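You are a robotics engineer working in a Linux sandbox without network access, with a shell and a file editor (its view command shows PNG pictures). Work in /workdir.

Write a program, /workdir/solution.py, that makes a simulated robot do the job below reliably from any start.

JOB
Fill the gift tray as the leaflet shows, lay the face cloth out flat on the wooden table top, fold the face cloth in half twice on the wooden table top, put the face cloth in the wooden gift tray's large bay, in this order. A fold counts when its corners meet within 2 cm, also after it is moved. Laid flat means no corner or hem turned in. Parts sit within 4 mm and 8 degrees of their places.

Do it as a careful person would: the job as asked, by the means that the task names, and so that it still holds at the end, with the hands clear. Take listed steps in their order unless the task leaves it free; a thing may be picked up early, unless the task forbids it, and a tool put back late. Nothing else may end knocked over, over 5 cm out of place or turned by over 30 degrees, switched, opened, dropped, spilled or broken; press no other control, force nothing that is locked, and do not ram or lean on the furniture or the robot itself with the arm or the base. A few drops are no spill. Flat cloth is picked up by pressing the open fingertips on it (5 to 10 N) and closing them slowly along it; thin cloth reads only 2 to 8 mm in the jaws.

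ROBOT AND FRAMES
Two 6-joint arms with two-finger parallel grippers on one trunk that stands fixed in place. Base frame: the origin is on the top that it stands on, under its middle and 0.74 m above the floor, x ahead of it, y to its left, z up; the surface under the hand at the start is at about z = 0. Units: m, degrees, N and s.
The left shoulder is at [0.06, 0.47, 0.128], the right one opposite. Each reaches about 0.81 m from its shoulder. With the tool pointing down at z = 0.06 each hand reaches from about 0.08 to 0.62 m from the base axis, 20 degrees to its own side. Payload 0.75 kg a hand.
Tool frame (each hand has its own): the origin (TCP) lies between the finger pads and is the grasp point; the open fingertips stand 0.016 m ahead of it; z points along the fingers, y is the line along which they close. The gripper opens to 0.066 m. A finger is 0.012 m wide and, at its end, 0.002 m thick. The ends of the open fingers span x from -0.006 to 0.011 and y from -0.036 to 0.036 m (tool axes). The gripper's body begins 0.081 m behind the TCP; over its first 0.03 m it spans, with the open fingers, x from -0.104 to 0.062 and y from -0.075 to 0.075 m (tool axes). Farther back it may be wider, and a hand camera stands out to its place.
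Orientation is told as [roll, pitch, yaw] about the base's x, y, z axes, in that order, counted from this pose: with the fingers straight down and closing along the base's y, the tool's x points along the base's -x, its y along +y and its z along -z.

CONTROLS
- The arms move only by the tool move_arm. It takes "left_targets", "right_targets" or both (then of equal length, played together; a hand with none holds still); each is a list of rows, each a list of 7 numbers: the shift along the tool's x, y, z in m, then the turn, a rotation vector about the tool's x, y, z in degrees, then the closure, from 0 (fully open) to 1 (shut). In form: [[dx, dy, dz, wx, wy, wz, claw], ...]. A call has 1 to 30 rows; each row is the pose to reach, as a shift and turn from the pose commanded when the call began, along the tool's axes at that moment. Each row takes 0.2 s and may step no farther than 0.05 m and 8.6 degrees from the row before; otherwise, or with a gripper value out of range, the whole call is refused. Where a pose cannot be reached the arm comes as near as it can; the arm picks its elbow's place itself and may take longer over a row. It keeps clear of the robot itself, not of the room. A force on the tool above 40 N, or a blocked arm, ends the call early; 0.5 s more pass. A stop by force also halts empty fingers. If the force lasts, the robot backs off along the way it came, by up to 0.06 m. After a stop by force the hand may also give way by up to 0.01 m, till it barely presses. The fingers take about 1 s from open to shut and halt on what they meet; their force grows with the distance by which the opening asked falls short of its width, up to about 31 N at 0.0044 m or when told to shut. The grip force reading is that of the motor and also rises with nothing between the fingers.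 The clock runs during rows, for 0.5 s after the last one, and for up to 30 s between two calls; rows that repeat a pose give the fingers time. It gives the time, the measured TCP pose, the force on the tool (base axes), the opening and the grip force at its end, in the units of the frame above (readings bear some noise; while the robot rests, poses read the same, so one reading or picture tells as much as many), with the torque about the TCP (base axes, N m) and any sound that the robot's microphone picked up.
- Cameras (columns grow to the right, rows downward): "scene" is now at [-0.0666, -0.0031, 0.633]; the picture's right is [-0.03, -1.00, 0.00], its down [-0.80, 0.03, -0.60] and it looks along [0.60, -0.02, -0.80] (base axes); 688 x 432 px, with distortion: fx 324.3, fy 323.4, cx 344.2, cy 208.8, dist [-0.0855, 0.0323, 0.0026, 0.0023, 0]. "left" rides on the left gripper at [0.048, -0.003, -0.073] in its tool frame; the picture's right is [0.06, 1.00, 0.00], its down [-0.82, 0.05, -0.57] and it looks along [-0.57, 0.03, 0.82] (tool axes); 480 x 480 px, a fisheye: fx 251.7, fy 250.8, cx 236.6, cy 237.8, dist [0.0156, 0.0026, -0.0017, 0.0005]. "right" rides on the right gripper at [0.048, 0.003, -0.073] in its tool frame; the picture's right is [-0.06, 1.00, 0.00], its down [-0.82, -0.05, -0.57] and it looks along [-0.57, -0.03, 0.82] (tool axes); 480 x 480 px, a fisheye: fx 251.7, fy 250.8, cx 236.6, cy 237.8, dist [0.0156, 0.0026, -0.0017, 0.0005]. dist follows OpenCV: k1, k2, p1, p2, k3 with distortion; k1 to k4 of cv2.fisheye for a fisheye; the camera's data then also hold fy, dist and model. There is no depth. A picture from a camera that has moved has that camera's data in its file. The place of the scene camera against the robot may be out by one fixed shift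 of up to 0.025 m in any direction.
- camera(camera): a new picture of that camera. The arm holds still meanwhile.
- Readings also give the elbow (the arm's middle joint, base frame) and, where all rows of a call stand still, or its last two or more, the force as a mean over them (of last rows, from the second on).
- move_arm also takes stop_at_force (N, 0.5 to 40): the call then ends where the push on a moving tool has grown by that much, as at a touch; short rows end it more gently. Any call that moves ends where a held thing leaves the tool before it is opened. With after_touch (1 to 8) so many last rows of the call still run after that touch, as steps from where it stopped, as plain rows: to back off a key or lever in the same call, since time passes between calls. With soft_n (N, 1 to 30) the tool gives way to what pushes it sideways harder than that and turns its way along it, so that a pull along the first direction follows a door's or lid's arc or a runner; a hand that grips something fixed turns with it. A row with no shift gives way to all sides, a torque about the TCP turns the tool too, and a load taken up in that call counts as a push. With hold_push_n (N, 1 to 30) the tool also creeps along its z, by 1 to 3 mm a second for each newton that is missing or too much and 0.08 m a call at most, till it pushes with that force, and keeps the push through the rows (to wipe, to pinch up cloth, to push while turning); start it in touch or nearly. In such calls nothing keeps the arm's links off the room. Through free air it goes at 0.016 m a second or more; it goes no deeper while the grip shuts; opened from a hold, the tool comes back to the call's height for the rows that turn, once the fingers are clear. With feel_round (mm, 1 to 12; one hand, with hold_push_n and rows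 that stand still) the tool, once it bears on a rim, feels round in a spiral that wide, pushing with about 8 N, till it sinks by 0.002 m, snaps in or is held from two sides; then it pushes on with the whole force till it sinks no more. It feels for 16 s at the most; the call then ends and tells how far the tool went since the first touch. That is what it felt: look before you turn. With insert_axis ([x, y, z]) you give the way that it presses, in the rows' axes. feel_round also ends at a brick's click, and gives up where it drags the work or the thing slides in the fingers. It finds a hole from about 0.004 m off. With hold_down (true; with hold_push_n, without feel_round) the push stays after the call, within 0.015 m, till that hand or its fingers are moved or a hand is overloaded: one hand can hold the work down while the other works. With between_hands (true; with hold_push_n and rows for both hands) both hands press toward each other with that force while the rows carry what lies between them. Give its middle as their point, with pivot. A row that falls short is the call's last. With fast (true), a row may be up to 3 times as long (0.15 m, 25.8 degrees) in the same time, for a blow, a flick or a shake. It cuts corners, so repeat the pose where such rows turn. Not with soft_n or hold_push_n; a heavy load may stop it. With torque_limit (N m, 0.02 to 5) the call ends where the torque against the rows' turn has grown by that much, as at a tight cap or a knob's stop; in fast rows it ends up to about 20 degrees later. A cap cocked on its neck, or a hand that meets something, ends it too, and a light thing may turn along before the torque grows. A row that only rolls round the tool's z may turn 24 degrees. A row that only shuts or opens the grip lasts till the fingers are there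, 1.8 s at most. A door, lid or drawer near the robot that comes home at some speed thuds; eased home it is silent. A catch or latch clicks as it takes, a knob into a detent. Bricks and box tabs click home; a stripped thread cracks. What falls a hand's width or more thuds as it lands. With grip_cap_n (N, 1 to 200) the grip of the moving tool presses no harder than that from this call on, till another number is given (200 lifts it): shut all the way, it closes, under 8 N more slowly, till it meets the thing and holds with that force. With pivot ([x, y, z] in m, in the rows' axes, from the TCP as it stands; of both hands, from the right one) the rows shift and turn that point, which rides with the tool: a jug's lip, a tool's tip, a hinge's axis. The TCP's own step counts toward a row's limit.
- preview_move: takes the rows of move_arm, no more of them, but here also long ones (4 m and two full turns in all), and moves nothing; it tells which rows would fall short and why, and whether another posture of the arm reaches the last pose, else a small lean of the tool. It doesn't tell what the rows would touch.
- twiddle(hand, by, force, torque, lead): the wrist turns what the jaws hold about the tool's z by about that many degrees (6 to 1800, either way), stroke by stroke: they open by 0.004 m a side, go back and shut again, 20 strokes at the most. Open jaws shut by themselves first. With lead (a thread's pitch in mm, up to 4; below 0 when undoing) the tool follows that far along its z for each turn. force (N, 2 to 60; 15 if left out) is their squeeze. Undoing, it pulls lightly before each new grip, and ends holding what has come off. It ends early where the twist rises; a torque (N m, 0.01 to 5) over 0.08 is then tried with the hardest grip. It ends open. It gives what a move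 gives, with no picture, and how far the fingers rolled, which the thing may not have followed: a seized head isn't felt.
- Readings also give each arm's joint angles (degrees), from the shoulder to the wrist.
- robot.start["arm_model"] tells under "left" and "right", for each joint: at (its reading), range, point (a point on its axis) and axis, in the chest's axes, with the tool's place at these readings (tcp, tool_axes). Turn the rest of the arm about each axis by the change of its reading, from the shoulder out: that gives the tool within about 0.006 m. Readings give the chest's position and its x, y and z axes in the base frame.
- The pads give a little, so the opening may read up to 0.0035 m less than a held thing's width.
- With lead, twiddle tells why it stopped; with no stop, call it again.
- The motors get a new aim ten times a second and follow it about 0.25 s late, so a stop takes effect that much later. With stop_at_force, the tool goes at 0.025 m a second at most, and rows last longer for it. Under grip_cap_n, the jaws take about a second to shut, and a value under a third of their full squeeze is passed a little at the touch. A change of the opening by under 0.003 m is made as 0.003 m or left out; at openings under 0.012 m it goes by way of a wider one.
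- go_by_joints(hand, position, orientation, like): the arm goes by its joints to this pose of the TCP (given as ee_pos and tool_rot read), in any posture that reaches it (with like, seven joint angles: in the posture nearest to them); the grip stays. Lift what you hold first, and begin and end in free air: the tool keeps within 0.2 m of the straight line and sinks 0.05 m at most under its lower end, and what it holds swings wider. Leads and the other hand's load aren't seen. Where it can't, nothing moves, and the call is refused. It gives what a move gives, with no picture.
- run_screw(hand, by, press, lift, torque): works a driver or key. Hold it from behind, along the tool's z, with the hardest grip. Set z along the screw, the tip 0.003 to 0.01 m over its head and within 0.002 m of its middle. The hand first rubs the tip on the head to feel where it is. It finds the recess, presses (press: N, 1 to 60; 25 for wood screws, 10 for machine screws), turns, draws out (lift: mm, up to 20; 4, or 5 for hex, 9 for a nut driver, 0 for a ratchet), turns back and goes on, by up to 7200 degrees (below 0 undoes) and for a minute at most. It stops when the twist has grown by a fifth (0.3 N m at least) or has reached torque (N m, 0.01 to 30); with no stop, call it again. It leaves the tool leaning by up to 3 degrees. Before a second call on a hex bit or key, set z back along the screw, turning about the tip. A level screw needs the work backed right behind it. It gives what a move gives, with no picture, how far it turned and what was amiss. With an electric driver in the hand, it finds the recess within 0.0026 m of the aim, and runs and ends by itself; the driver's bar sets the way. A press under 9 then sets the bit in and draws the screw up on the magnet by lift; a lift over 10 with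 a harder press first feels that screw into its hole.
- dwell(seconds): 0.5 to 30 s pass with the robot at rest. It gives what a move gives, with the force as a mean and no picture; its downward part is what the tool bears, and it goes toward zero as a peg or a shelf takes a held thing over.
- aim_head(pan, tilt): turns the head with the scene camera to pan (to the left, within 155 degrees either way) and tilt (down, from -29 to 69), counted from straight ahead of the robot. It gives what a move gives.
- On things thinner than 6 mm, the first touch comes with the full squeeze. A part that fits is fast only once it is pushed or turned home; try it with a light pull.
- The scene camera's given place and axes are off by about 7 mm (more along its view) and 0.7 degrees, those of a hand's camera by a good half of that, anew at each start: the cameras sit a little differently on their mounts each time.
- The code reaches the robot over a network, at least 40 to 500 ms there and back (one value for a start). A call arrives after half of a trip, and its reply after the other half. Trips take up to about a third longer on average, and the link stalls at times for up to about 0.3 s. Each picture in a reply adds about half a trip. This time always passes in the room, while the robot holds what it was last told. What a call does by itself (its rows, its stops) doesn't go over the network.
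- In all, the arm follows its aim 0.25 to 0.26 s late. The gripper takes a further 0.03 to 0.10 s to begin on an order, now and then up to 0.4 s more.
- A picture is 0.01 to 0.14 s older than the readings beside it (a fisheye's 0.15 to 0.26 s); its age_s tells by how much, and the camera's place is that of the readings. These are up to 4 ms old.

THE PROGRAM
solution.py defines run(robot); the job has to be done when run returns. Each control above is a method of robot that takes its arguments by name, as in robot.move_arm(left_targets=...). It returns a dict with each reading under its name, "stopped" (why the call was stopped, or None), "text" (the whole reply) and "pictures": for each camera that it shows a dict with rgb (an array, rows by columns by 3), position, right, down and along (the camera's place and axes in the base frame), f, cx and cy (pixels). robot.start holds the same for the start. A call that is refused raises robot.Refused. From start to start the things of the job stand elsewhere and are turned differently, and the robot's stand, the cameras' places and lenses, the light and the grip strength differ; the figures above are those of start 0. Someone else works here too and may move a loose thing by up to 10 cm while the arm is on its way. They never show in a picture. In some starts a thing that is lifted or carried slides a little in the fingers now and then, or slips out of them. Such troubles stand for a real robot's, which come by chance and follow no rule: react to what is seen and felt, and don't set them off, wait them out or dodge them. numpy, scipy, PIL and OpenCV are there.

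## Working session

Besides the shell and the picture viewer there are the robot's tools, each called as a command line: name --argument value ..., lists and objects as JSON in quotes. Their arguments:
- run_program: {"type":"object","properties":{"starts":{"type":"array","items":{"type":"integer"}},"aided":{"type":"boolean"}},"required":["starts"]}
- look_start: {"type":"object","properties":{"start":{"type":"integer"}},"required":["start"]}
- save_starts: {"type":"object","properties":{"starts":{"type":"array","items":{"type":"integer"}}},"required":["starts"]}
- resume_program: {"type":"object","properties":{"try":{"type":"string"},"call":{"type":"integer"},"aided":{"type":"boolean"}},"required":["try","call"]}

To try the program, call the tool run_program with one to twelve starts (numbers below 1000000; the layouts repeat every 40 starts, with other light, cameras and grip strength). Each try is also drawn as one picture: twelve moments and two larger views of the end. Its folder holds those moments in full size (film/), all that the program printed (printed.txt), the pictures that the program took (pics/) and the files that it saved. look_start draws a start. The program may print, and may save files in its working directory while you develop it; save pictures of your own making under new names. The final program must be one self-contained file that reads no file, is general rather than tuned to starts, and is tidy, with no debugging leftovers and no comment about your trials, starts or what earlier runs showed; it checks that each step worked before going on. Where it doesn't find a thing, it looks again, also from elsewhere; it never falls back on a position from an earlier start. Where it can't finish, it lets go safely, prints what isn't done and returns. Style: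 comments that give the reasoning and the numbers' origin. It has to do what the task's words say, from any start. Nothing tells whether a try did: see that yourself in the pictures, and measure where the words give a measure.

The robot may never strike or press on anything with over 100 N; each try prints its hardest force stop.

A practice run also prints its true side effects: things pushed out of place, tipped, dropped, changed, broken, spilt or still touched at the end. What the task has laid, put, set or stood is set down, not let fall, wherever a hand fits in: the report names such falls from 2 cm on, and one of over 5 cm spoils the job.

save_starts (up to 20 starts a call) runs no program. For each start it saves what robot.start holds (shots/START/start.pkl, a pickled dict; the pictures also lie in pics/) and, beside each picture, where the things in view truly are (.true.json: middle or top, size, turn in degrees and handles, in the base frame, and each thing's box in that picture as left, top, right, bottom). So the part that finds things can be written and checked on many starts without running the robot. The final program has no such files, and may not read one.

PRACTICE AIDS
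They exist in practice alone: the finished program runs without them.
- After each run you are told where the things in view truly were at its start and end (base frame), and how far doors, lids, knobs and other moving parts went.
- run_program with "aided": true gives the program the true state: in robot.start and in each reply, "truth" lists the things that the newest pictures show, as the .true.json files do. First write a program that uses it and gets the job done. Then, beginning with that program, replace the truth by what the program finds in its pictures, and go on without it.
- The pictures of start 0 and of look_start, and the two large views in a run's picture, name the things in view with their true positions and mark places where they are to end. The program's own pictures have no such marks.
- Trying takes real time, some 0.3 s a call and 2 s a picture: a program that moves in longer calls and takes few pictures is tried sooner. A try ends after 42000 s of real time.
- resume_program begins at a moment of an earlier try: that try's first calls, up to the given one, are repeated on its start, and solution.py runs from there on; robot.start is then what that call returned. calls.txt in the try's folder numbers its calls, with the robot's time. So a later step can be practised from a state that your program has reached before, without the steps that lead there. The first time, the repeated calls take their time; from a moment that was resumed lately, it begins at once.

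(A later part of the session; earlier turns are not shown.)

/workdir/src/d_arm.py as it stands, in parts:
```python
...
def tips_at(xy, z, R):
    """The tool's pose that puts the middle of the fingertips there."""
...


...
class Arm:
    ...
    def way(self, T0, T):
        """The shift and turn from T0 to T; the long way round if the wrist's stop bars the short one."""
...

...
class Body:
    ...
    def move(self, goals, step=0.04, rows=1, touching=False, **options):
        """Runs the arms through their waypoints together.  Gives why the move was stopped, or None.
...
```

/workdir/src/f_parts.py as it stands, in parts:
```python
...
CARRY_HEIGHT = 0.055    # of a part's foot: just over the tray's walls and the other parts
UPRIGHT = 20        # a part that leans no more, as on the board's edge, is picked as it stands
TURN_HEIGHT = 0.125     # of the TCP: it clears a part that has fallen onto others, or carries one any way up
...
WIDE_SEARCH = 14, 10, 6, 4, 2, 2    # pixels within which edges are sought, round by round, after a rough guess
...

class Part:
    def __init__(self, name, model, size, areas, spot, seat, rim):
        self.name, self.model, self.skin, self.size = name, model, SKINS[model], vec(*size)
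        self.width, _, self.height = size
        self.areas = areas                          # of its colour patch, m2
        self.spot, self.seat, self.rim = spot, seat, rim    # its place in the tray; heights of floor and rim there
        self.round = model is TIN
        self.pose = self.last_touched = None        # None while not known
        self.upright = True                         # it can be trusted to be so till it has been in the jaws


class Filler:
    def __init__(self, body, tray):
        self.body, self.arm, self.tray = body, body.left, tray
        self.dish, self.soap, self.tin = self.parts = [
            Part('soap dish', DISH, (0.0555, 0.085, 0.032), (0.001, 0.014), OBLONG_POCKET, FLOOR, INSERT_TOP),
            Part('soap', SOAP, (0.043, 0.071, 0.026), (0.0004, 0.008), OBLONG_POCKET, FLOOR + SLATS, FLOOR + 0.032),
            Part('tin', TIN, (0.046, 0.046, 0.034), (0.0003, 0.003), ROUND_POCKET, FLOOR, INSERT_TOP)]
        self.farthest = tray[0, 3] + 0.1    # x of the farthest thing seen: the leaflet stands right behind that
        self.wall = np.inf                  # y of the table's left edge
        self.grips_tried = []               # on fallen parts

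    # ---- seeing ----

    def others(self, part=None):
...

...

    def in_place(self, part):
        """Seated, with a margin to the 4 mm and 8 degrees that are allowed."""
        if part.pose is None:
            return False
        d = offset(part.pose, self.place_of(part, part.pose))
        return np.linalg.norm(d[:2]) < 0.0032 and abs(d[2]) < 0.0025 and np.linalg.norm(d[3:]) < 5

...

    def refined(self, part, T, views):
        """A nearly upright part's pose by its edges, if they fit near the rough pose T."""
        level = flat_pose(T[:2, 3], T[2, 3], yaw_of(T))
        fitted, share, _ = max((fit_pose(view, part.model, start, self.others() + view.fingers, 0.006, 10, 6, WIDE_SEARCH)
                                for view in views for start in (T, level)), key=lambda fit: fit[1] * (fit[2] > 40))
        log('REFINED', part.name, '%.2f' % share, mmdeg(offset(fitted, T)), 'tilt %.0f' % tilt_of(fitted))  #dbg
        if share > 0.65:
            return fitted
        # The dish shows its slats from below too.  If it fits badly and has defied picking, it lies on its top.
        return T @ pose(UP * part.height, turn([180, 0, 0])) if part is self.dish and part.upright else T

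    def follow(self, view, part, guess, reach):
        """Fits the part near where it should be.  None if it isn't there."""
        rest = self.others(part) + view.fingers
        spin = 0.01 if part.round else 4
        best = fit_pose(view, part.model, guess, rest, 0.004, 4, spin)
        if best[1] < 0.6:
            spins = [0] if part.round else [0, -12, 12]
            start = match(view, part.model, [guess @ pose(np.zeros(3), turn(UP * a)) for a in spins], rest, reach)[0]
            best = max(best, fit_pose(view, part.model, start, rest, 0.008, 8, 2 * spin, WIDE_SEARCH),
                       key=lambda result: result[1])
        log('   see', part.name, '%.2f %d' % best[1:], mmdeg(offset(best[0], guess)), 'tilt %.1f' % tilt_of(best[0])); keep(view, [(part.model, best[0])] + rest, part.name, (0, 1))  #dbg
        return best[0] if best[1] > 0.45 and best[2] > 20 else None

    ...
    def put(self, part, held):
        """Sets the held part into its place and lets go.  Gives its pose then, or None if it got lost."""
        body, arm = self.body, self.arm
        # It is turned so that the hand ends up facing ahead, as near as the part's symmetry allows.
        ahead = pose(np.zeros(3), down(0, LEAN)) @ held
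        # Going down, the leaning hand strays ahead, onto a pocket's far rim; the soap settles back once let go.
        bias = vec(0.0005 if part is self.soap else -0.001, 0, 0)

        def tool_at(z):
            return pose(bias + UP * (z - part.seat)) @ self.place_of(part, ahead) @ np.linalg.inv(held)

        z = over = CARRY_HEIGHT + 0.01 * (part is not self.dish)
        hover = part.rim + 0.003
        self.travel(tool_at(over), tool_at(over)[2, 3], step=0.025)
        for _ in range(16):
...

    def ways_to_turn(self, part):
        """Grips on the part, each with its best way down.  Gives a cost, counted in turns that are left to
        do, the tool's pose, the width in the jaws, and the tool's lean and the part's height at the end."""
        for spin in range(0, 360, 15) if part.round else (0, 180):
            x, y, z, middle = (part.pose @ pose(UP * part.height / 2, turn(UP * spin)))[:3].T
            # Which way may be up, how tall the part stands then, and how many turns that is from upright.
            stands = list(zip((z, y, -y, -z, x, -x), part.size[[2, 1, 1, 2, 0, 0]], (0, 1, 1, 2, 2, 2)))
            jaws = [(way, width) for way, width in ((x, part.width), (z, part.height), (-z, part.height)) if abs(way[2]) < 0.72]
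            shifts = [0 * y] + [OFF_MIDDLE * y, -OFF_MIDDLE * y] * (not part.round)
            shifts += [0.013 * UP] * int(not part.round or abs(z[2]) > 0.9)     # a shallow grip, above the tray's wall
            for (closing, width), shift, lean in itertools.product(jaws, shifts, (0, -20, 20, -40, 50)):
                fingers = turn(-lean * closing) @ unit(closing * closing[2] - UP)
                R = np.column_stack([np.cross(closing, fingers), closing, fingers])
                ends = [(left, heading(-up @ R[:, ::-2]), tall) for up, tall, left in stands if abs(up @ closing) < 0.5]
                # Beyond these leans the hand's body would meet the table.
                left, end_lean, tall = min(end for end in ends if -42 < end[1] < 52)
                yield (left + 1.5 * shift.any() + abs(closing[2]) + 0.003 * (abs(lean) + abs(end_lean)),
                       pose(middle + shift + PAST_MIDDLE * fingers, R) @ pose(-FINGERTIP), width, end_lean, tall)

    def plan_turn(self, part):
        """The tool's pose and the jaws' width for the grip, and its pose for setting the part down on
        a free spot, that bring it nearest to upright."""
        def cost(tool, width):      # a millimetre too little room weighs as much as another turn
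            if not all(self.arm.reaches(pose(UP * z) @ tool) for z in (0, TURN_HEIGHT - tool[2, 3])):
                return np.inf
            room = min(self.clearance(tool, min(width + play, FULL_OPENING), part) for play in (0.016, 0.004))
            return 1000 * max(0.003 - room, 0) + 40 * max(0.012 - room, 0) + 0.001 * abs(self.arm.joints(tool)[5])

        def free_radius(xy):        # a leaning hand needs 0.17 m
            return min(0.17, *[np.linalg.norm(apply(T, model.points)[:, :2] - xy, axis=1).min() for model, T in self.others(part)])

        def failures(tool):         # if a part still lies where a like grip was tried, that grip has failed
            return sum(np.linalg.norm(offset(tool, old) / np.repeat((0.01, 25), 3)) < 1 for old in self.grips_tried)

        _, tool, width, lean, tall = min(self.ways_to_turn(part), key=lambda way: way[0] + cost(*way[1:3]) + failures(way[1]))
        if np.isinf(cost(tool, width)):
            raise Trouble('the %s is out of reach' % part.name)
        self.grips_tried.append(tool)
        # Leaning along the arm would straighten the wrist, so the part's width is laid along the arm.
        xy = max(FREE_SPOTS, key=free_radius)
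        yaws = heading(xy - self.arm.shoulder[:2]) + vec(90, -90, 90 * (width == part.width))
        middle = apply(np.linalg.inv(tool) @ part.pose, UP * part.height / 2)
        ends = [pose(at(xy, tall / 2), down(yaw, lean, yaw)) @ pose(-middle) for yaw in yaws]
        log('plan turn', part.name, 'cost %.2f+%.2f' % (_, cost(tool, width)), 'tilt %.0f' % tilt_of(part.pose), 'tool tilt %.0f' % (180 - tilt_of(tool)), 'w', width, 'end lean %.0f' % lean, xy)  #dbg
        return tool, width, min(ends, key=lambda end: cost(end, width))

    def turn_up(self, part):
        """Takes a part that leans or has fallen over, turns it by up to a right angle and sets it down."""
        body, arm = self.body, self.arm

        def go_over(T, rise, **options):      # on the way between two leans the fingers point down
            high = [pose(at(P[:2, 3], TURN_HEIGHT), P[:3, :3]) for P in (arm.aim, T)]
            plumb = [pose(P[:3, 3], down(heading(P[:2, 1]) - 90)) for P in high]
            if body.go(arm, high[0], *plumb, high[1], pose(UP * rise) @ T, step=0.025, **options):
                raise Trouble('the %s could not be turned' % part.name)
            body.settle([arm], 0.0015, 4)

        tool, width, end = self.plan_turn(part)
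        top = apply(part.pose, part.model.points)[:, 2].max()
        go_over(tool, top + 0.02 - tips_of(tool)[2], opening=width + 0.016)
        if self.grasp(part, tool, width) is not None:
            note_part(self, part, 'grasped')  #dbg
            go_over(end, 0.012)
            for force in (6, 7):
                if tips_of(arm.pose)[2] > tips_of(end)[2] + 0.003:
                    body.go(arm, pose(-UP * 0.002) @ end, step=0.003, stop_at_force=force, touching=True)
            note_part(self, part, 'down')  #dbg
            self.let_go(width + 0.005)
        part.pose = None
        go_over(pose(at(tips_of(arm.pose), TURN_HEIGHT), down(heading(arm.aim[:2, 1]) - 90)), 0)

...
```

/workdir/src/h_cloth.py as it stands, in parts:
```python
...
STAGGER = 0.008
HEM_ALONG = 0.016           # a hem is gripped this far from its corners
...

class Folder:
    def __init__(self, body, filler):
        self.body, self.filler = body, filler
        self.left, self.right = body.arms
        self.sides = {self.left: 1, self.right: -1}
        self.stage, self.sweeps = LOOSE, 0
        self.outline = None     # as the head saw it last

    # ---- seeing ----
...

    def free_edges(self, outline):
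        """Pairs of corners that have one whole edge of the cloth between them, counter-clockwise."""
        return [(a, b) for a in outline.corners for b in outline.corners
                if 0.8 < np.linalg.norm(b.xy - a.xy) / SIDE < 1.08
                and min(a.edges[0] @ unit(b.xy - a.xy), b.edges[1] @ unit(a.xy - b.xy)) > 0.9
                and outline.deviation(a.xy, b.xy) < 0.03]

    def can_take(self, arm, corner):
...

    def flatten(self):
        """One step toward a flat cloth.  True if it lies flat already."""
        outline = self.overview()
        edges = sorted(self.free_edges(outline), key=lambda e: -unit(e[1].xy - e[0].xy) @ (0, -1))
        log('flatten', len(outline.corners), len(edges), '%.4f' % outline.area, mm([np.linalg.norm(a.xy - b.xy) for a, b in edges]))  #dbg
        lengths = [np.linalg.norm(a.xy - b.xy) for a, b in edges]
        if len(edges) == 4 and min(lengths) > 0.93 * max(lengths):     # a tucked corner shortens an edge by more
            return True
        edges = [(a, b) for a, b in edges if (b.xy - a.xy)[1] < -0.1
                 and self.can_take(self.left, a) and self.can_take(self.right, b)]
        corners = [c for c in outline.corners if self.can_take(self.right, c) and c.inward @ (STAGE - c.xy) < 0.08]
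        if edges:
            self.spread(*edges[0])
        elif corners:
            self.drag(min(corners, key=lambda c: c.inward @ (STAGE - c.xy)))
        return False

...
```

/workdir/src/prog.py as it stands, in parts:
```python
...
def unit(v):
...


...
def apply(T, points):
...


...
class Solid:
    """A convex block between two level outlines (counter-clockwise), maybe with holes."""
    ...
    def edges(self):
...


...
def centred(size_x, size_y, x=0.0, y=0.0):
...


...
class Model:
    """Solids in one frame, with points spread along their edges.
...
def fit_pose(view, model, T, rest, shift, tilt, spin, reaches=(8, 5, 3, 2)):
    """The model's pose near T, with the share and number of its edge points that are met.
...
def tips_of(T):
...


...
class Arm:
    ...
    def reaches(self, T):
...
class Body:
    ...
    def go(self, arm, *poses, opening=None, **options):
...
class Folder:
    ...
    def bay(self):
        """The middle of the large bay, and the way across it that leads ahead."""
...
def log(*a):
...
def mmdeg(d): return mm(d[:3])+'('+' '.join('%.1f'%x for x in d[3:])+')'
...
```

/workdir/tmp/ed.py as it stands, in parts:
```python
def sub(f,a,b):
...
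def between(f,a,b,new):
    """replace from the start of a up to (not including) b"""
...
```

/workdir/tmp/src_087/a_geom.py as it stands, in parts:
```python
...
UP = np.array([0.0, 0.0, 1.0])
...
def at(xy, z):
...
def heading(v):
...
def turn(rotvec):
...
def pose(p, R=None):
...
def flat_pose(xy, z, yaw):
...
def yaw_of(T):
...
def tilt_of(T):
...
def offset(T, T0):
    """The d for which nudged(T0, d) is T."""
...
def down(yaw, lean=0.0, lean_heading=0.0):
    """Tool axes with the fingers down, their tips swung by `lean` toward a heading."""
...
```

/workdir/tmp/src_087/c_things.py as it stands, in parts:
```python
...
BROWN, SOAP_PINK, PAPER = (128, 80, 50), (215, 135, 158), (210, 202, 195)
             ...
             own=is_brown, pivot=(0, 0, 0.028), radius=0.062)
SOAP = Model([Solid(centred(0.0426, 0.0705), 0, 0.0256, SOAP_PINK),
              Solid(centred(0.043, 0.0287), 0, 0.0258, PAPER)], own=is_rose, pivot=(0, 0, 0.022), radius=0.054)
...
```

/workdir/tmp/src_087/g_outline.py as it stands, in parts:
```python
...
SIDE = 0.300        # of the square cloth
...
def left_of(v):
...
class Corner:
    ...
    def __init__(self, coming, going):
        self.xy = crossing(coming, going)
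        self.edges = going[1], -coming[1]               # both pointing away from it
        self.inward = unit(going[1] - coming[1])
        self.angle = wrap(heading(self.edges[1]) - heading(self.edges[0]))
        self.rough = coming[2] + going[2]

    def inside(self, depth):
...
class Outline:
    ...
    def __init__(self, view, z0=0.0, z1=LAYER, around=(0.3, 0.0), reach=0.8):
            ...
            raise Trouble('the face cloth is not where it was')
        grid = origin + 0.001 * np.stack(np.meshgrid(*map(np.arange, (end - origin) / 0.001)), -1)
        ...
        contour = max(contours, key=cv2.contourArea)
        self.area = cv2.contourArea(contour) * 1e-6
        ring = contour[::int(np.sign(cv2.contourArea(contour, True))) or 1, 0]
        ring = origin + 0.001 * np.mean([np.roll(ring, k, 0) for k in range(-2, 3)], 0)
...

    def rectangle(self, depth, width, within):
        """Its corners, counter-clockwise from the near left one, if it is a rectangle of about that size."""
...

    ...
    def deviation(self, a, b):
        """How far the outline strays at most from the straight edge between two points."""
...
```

```bash
cd /workdir/tmp && cat > e1.py <<'EOF'
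from ed import *
sub('f_parts.py',"0.0005 if part is self.soap else -0.001","0.0005 if part is self.soap else -0.0005")
sub('c_things.py',"SOAP = Model(","""DISH_OVERTURNED = Model([Solid(centred(0.0555, 0.085), 0, 0.0273, BROWN,
                               holes=[Solid(centred(0.046, 0.074), 0.011, 0.0273, BROWN)])]
                        + [Solid(centred(0.054, 0.008, 0, y), 0.011, 0.032, BROWN) for y in (-0.03, 0.03)],
                        pivot=(0, 0, 0.028))
SOAP = Model(""")
between('f_parts.py',"    def refined(","    def follow(",'''    def refined(self, part, T, views):
        """A nearly level part's pose by its edges, if they fit near the rough pose T."""
        def best(fits):
            return max(fits, key=lambda result: result[1] * (result[2] > 40))

        def fits_of(model):     # one for each view
            return [best(fit_pose(view, model, start, self.others() + view.fingers, 0.006, 10, 6, WIDE_SEARCH)
                         for start in (T, flat_pose(T[:2, 3], T[2, 3], yaw_of(T)))) for view in views]

        upright = fits_of(part.model)
        if part is self.dish:   # it shows its slats from below too; there its two feet make a tenth more edges fit
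            overturned = fits_of(DISH_OVERTURNED)
            log('  feet %.2f' % np.mean([a[1] - b[1] for a, b in zip(overturned, upright)]))  #dbg
            if np.mean([a[1] - b[1] for a, b in zip(overturned, upright)]) > 0.03:
                return best(overturned)[0] @ pose(UP * part.height, turn([180, 0, 0]))
        fitted, share, _ = best(upright)
        log('REFINED', part.name, '%.2f' % share, mmdeg(offset(fitted, T)), 'tilt %.0f' % tilt_of(fitted))  #dbg
        return fitted if share > 0.65 else T

''')
sub('f_parts.py',"UPRIGHT = 20 ","UPRIGHT = 24 ")
sub('f_parts.py','''            if not all(self.arm.reaches(pose(UP * z) @ tool) for z in (0, TURN_HEIGHT - tool[2, 3])):
                return np.inf''','''            if not all(map(self.arm.reaches, (tool, raised(tool), plumb_over(tool)))):
                return np.inf''')
sub('f_parts.py','''            high = [pose(at(P[:2, 3], TURN_HEIGHT), P[:3, :3]) for P in (arm.aim, T)]
            plumb = [pose(P[:3, 3], down(heading(P[:2, 1]) - 90)) for P in high]
            if body.go(arm, high[0], *plumb, high[1], pose(UP * rise) @ T, step=0.025, **options):
''','''            way = raised(arm.aim), plumb_over(arm.aim), plumb_over(T), raised(T), pose(UP * rise) @ T
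            if body.go(arm, *way, step=0.025, **options):
''')
sub('f_parts.py',"go_over(pose(at(tips_of(arm.pose), TURN_HEIGHT), down(heading(arm.aim[:2, 1]) - 90)), 0)","go_over(plumb_over(arm.aim), 0)")
sub('f_parts.py','''class Part:
''','''def raised(tool):
    return pose(at(tool[:2, 3], TURN_HEIGHT), tool[:3, :3])


def plumb_over(tool):
    """Raised, with the fingers straight down and the jaws turned as they were."""
    return pose(at(tool[:2, 3], TURN_HEIGHT), down(heading(tool[:2, 1]) - 90))


class Part:
''')
s=open('/workdir/src/a_geom.py').read()
open('/workdir/src/a_geom.py','w').write('''"""Fills the gift tray, spreads the face cloth, folds it twice and lays it in the tray's large bay.

1. The cameras and arms are calibrated on the tray, since their readings are off by more than its pockets allow.
2. The left hand sets the soap dish, the soap and the tin into their places, watching part and pocket in one
   picture.  A part that has been moved or has slipped is sought again and, if it has fallen over, set upright.
3. Both hands hang the cloth up by a hem and lay it out, then fold it toward the robot.  The right hand folds
   it once more, and the left one carries it to the bay.

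Each step is chosen by a fresh look at how things lie, so one that has not worked is done again.
"""
'''+s)
EOF
python3 e1.py; cd ..; python3 build.py final; python3 -c "import solution"; awk 'length>120' solution.py | wc -l; awk 'length>120 {print FILENAME":"FNR": "length}' solution.py; wc solution.py
```

```text
9
solution.py:864: 121
solution.py:1350: 123
solution.py:1374: 128
solution.py:1396: 131
solution.py:1401: 126
solution.py:1444: 121
solution.py:1733: 122
solution.py:1826: 130
solution.py:1837: 126
  2010  13775 106835 solution.py
```

```bash
cd /workdir && awk 'length>120 {print FNR": "$0}' solution.py; cat > tmp/unused.py <<'EOF'
import ast,re,collections
src=open('/workdir/solution.py').read(); t=ast.parse(src)
loads=collections.Counter(); 
for n in ast.walk(t):
    if isinstance(n,ast.Name) and isinstance(n.ctx,ast.Load): loads[n.id]+=1
    if isinstance(n,ast.Attribute) and isinstance(n.ctx,ast.Load): loads[n.attr]+=1
for n in ast.walk(t):
    if isinstance(n,(ast.FunctionDef,ast.ClassDef)) and not loads[n.name]: print('def',n.name,n.lineno)
    if isinstance(n,ast.Attribute) and isinstance(n.ctx,ast.Store) and not loads[n.attr]: print('attr',n.attr,n.lineno)
    if isinstance(n,ast.Name) and isinstance(n.ctx,ast.Store) and not loads[n.id] and n.id!='_': print('name',n.id,n.lineno)
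for f in ast.walk(t):
    if isinstance(f,ast.FunctionDef):
        l={n.id for n in ast.walk(f) if isinstance(n,ast.Name) and isinstance(n.ctx,ast.Load)}
        for n in ast.walk(f):
            if isinstance(n,ast.Name) and isinstance(n.ctx,ast.Store) and n.id not in l and n.id!='_': print('local',f.name,n.id,n.lineno)
        for a in f.args.args:
            if a.arg not in l and a.arg!='self': print('arg',f.name,a.arg)
        if f.args.args and f.args.args[0].arg=='self' and 'self' not in l: print('noself',f.name)
import builtins
stores={n.id for n in ast.walk(t) if isinstance(n,ast.Name) and isinstance(n.ctx,ast.Store)}|{n.name for n in ast.walk(t) if isinstance(n,(ast.FunctionDef,ast.ClassDef))}|{a.arg for n in ast.walk(t) if isinstance(n,ast.arguments) for a in n.args+n.kwonlyargs+[x for x in (n.vararg,n.kwarg) if x]}|{(a.asname or a.name) for n in ast.walk(t) if isinstance(n,(ast.Import,ast.ImportFrom)) for a in n.names}|{n.name for n in ast.walk(t) if isinstance(n,ast.ExceptHandler)}
print('undefined',{n.id for n in ast.walk(t) if isinstance(n,ast.Name) and n.id not in stores and not hasattr(builtins,n.id)})
EOF
python3 tmp/unused.py; grep -n "dbg\|log(" solution.py | grep -v "np.log"
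```

```text
864:         if arms and not self.move({arm: [(pose(UP * (height + 0.01)) @ arm.pose, None)] for arm in arms}, touching=True):
1350:             if z == hover and self.tray_seen and np.linalg.norm((d[:3] - bias)[:2]) < 0.0015 and np.linalg.norm(d[3:]) < 2:
1374:             jaws = [(way, width) for way, width in ((x, part.width), (z, part.height), (-z, part.height)) if abs(way[2]) < 0.72]
1396:             return min(0.17, *[np.linalg.norm(apply(T, model.points)[:, :2] - xy, axis=1).min() for model, T in self.others(part)])
1401:         _, tool, width, lean, tall = min(self.ways_to_turn(part), key=lambda way: way[0] + cost(*way[1:3]) + failures(way[1]))
1444:             if self.in_place(part) and not (part is self.dish and self.in_place(self.soap)):    # the soap hides the dish
1733:                           down(heading(-side * along), lean, heading(-side * along))) for arm, side in self.sides.items()}
1826:         self.body.move({arm: [(pose(at(onward * d, z)) @ arm.aim, None) for d, z in ((0, 0.012), (stroke, 0.014), (stroke, 0.06))]
1837:             return {arm: near[arm] + (STAGGER - side * (HEM_ALONG + 0.002)) * along - (0.029 - 0.0015 * side) * left_of(along)
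def __init__ 114
def __init__ 189
def __init__ 247
def __init__ 446
def __init__ 686
def __init__ 756
def __init__ 1056
def __init__ 1067
def __init__ 1505
def __init__ 1523
def __init__ 1663
attr rough 1510
attr area 1555
noself ways_to_turn
noself free_edges
noself can_take
undefined set()
```

```bash
cd /workdir/tmp && cat > e1.py <<'EOF'
from ed import *
sub('d_arm.py','''        if arms and not self.move({arm: [(pose(UP * (height + 0.01)) @ arm.pose, None)] for arm in arms}, touching=True):
''','''        goals = {arm: [(pose(UP * (height + 0.01)) @ arm.pose, None)] for arm in arms}
        if goals and not self.move(goals, touching=True):
''')
sub('f_parts.py','''            if z == hover and self.tray_seen and np.linalg.norm((d[:3] - bias)[:2]) < 0.0015 and np.linalg.norm(d[3:]) < 2:
''','''            aligned = np.linalg.norm((d[:3] - bias)[:2]) < 0.0015 and np.linalg.norm(d[3:]) < 2
            if z == hover and self.tray_seen and aligned:
''')
sub('f_parts.py','''        self.grips_tried = []               # on fallen parts
''','''        self.grips_tried = []               # on fallen parts
        self.tray_seen = False              # in the last picture of a held part
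''')
s=open('/workdir/src/f_parts.py').read()
i=s.index('    def ways_to_turn('); j=s.index('    def plan_turn(')
w=s[i:j]; s=s[:i]+s[j:]
w=w.replace('(self, part)','(self)').replace('part.','self.').replace('Grips on the self,','Grips on the part,')
w=w.replace('''            jaws = [(way, width) for way, width in ((x, self.width), (z, self.height), (-z, self.height)) if abs(way[2]) < 0.72]
''','''            jaws = [(way, width) for way, width in ((x, self.width), (z, self.height), (-z, self.height))
                    if abs(way[2]) < 0.72]      # they close at 45 degrees from level at the most
''')
s=s.replace('''

class Filler:''','\n'+w+'\nclass Filler:')
open('/workdir/src/f_parts.py','w').write(s)
sub('f_parts.py','''            return min(0.17, *[np.linalg.norm(apply(T, model.points)[:, :2] - xy, axis=1).min() for model, T in self.others(part)])
''','''            points = np.vstack([apply(T, model.points) for model, T in self.others(part)])
            return min(0.17, np.linalg.norm(points[:, :2] - xy, axis=1).min())
''')
sub('f_parts.py','''min(self.ways_to_turn(part), key=lambda way: way[0] + cost(*way[1:3]) + failures(way[1]))
''','''min(part.ways_to_turn(),
                                         key=lambda way: way[0] + cost(*way[1:3]) + failures(way[1]))
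''')
sub('f_parts.py','''            if self.in_place(part) and not (part is self.dish and self.in_place(self.soap)):    # the soap hides the dish
''','''            hidden = part is self.dish and self.in_place(self.soap)
            if self.in_place(part) and not hidden:
''')
sub('h_cloth.py','''                          down(heading(-side * along), lean, heading(-side * along))) for arm, side in self.sides.items()}
''','''                          down(heading(-side * along), lean, heading(-side * along)))
                    for arm, side in self.sides.items()}
''')
sub('h_cloth.py','''        self.body.move({arm: [(pose(at(onward * d, z)) @ arm.aim, None) for d, z in ((0, 0.012), (stroke, 0.014), (stroke, 0.06))]
                        for arm in arms}, 0.012)
''','''        way = (0, 0.012), (stroke, 0.014), (stroke, 0.06)
        self.body.move({arm: [(pose(at(onward * d, z)) @ arm.aim, None) for d, z in way] for arm in arms}, 0.012)
''')
sub('h_cloth.py','''            return {arm: near[arm] + (STAGGER - side * (HEM_ALONG + 0.002)) * along - (0.029 - 0.0015 * side) * left_of(along)
                    for arm, side in self.sides.items()}
''','''            return {arm: near[arm] + (STAGGER - side * (HEM_ALONG + 0.002)) * along
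                    - (0.029 - 0.0015 * side) * left_of(along) for arm, side in self.sides.items()}
''')
sub('g_outline.py',"        self.rough = coming[2] + going[2]\n","        self.rough = coming[2] + going[2]  #dbg\n")
sub('g_outline.py',"        self.area = cv2.contourArea(contour) * 1e-6\n","        self.area = cv2.contourArea(contour) * 1e-6  #dbg\n")
between('h_cloth.py',"    def free_edges(","    def flatten(","")
sub('g_outline.py',"    def rectangle(self",'''    def free_edges(self):
        """Pairs of corners that have one whole edge of the cloth between them, counter-clockwise."""
        return [(a, b) for a in self.corners for b in self.corners
                if 0.8 < np.linalg.norm(b.xy - a.xy) / SIDE < 1.08
                and min(a.edges[0] @ unit(b.xy - a.xy), b.edges[1] @ unit(a.xy - b.xy)) > 0.9
                and self.deviation(a.xy, b.xy) < 0.03]

    def rectangle(self''')
sub('h_cloth.py',"self.free_edges(outline)","outline.free_edges()")
sub('h_cloth.py',"class Folder:",'''def can_take(arm, corner):
    return all(arm.reaches(tips_at(corner.inside(0.035), z, down(heading(corner.inward)))) for z in (0, 0.10))


class Folder:''')
s=open('/workdir/src/h_cloth.py').read().replace('self.can_take','can_take'); open('/workdir/src/h_cloth.py','w').write(s)
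EOF
python3 e1.py; cd ..; python3 build.py final; python3 -c "import solution"; awk 'length>120 {print FNR": "$0}' solution.py; python3 tmp/unused.py | grep -v __init__; sed -n '/^class Part/,/^class Filler/p' solution.py; rm -rf __pycache__; cp solution.py tmp/final_093.py
```

```text
undefined set()
class Part:
    def __init__(self, name, model, size, areas, spot, seat, rim):
        self.name, self.model, self.skin, self.size = name, model, SKINS[model], vec(*size)
        self.width, _, self.height = size
        self.areas = areas                          # of its colour patch, m2
        self.spot, self.seat, self.rim = spot, seat, rim    # its place in the tray; heights of floor and rim there
        self.round = model is TIN
        self.pose = self.last_touched = None        # None while not known
        self.upright = True                         # it can be trusted to be so till it has been in the jaws

    def ways_to_turn(self):
        """Grips on the part, each with its best way down.  Gives a cost, counted in turns that are left to
        do, the tool's pose, the width in the jaws, and the tool's lean and the part's height at the end."""
        for spin in range(0, 360, 15) if self.round else (0, 180):
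            x, y, z, middle = (self.pose @ pose(UP * self.height / 2, turn(UP * spin)))[:3].T
            # Which way may be up, how tall the part stands then, and how many turns that is from upright.
            stands = list(zip((z, y, -y, -z, x, -x), self.size[[2, 1, 1, 2, 0, 0]], (0, 1, 1, 2, 2, 2)))
            jaws = [(way, width) for way, width in ((x, self.width), (z, self.height), (-z, self.height))
                    if abs(way[2]) < 0.72]      # they close at 45 degrees from level at the most
            shifts = [0 * y] + [OFF_MIDDLE * y, -OFF_MIDDLE * y] * (not self.round)
            shifts += [0.013 * UP] * int(not self.round or abs(z[2]) > 0.9)     # a shallow grip, above the tray's wall
            for (closing, width), shift, lean in itertools.product(jaws, shifts, (0, -20, 20, -40, 50)):
                fingers = turn(-lean * closing) @ unit(closing * closing[2] - UP)
                R = np.column_stack([np.cross(closing, fingers), closing, fingers])
                ends = [(left, heading(-up @ R[:, ::-2]), tall) for up, tall, left in stands if abs(up @ closing) < 0.5]
                # Beyond these leans the hand's body would meet the table.
                left, end_lean, tall = min(end for end in ends if -42 < end[1] < 52)
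                yield (left + 1.5 * shift.any() + abs(closing[2]) + 0.003 * (abs(lean) + abs(end_lean)),
                       pose(middle + shift + PAST_MIDDLE * fingers, R) @ pose(-FINGERTIP), width, end_lean, tall)


class Filler:
```

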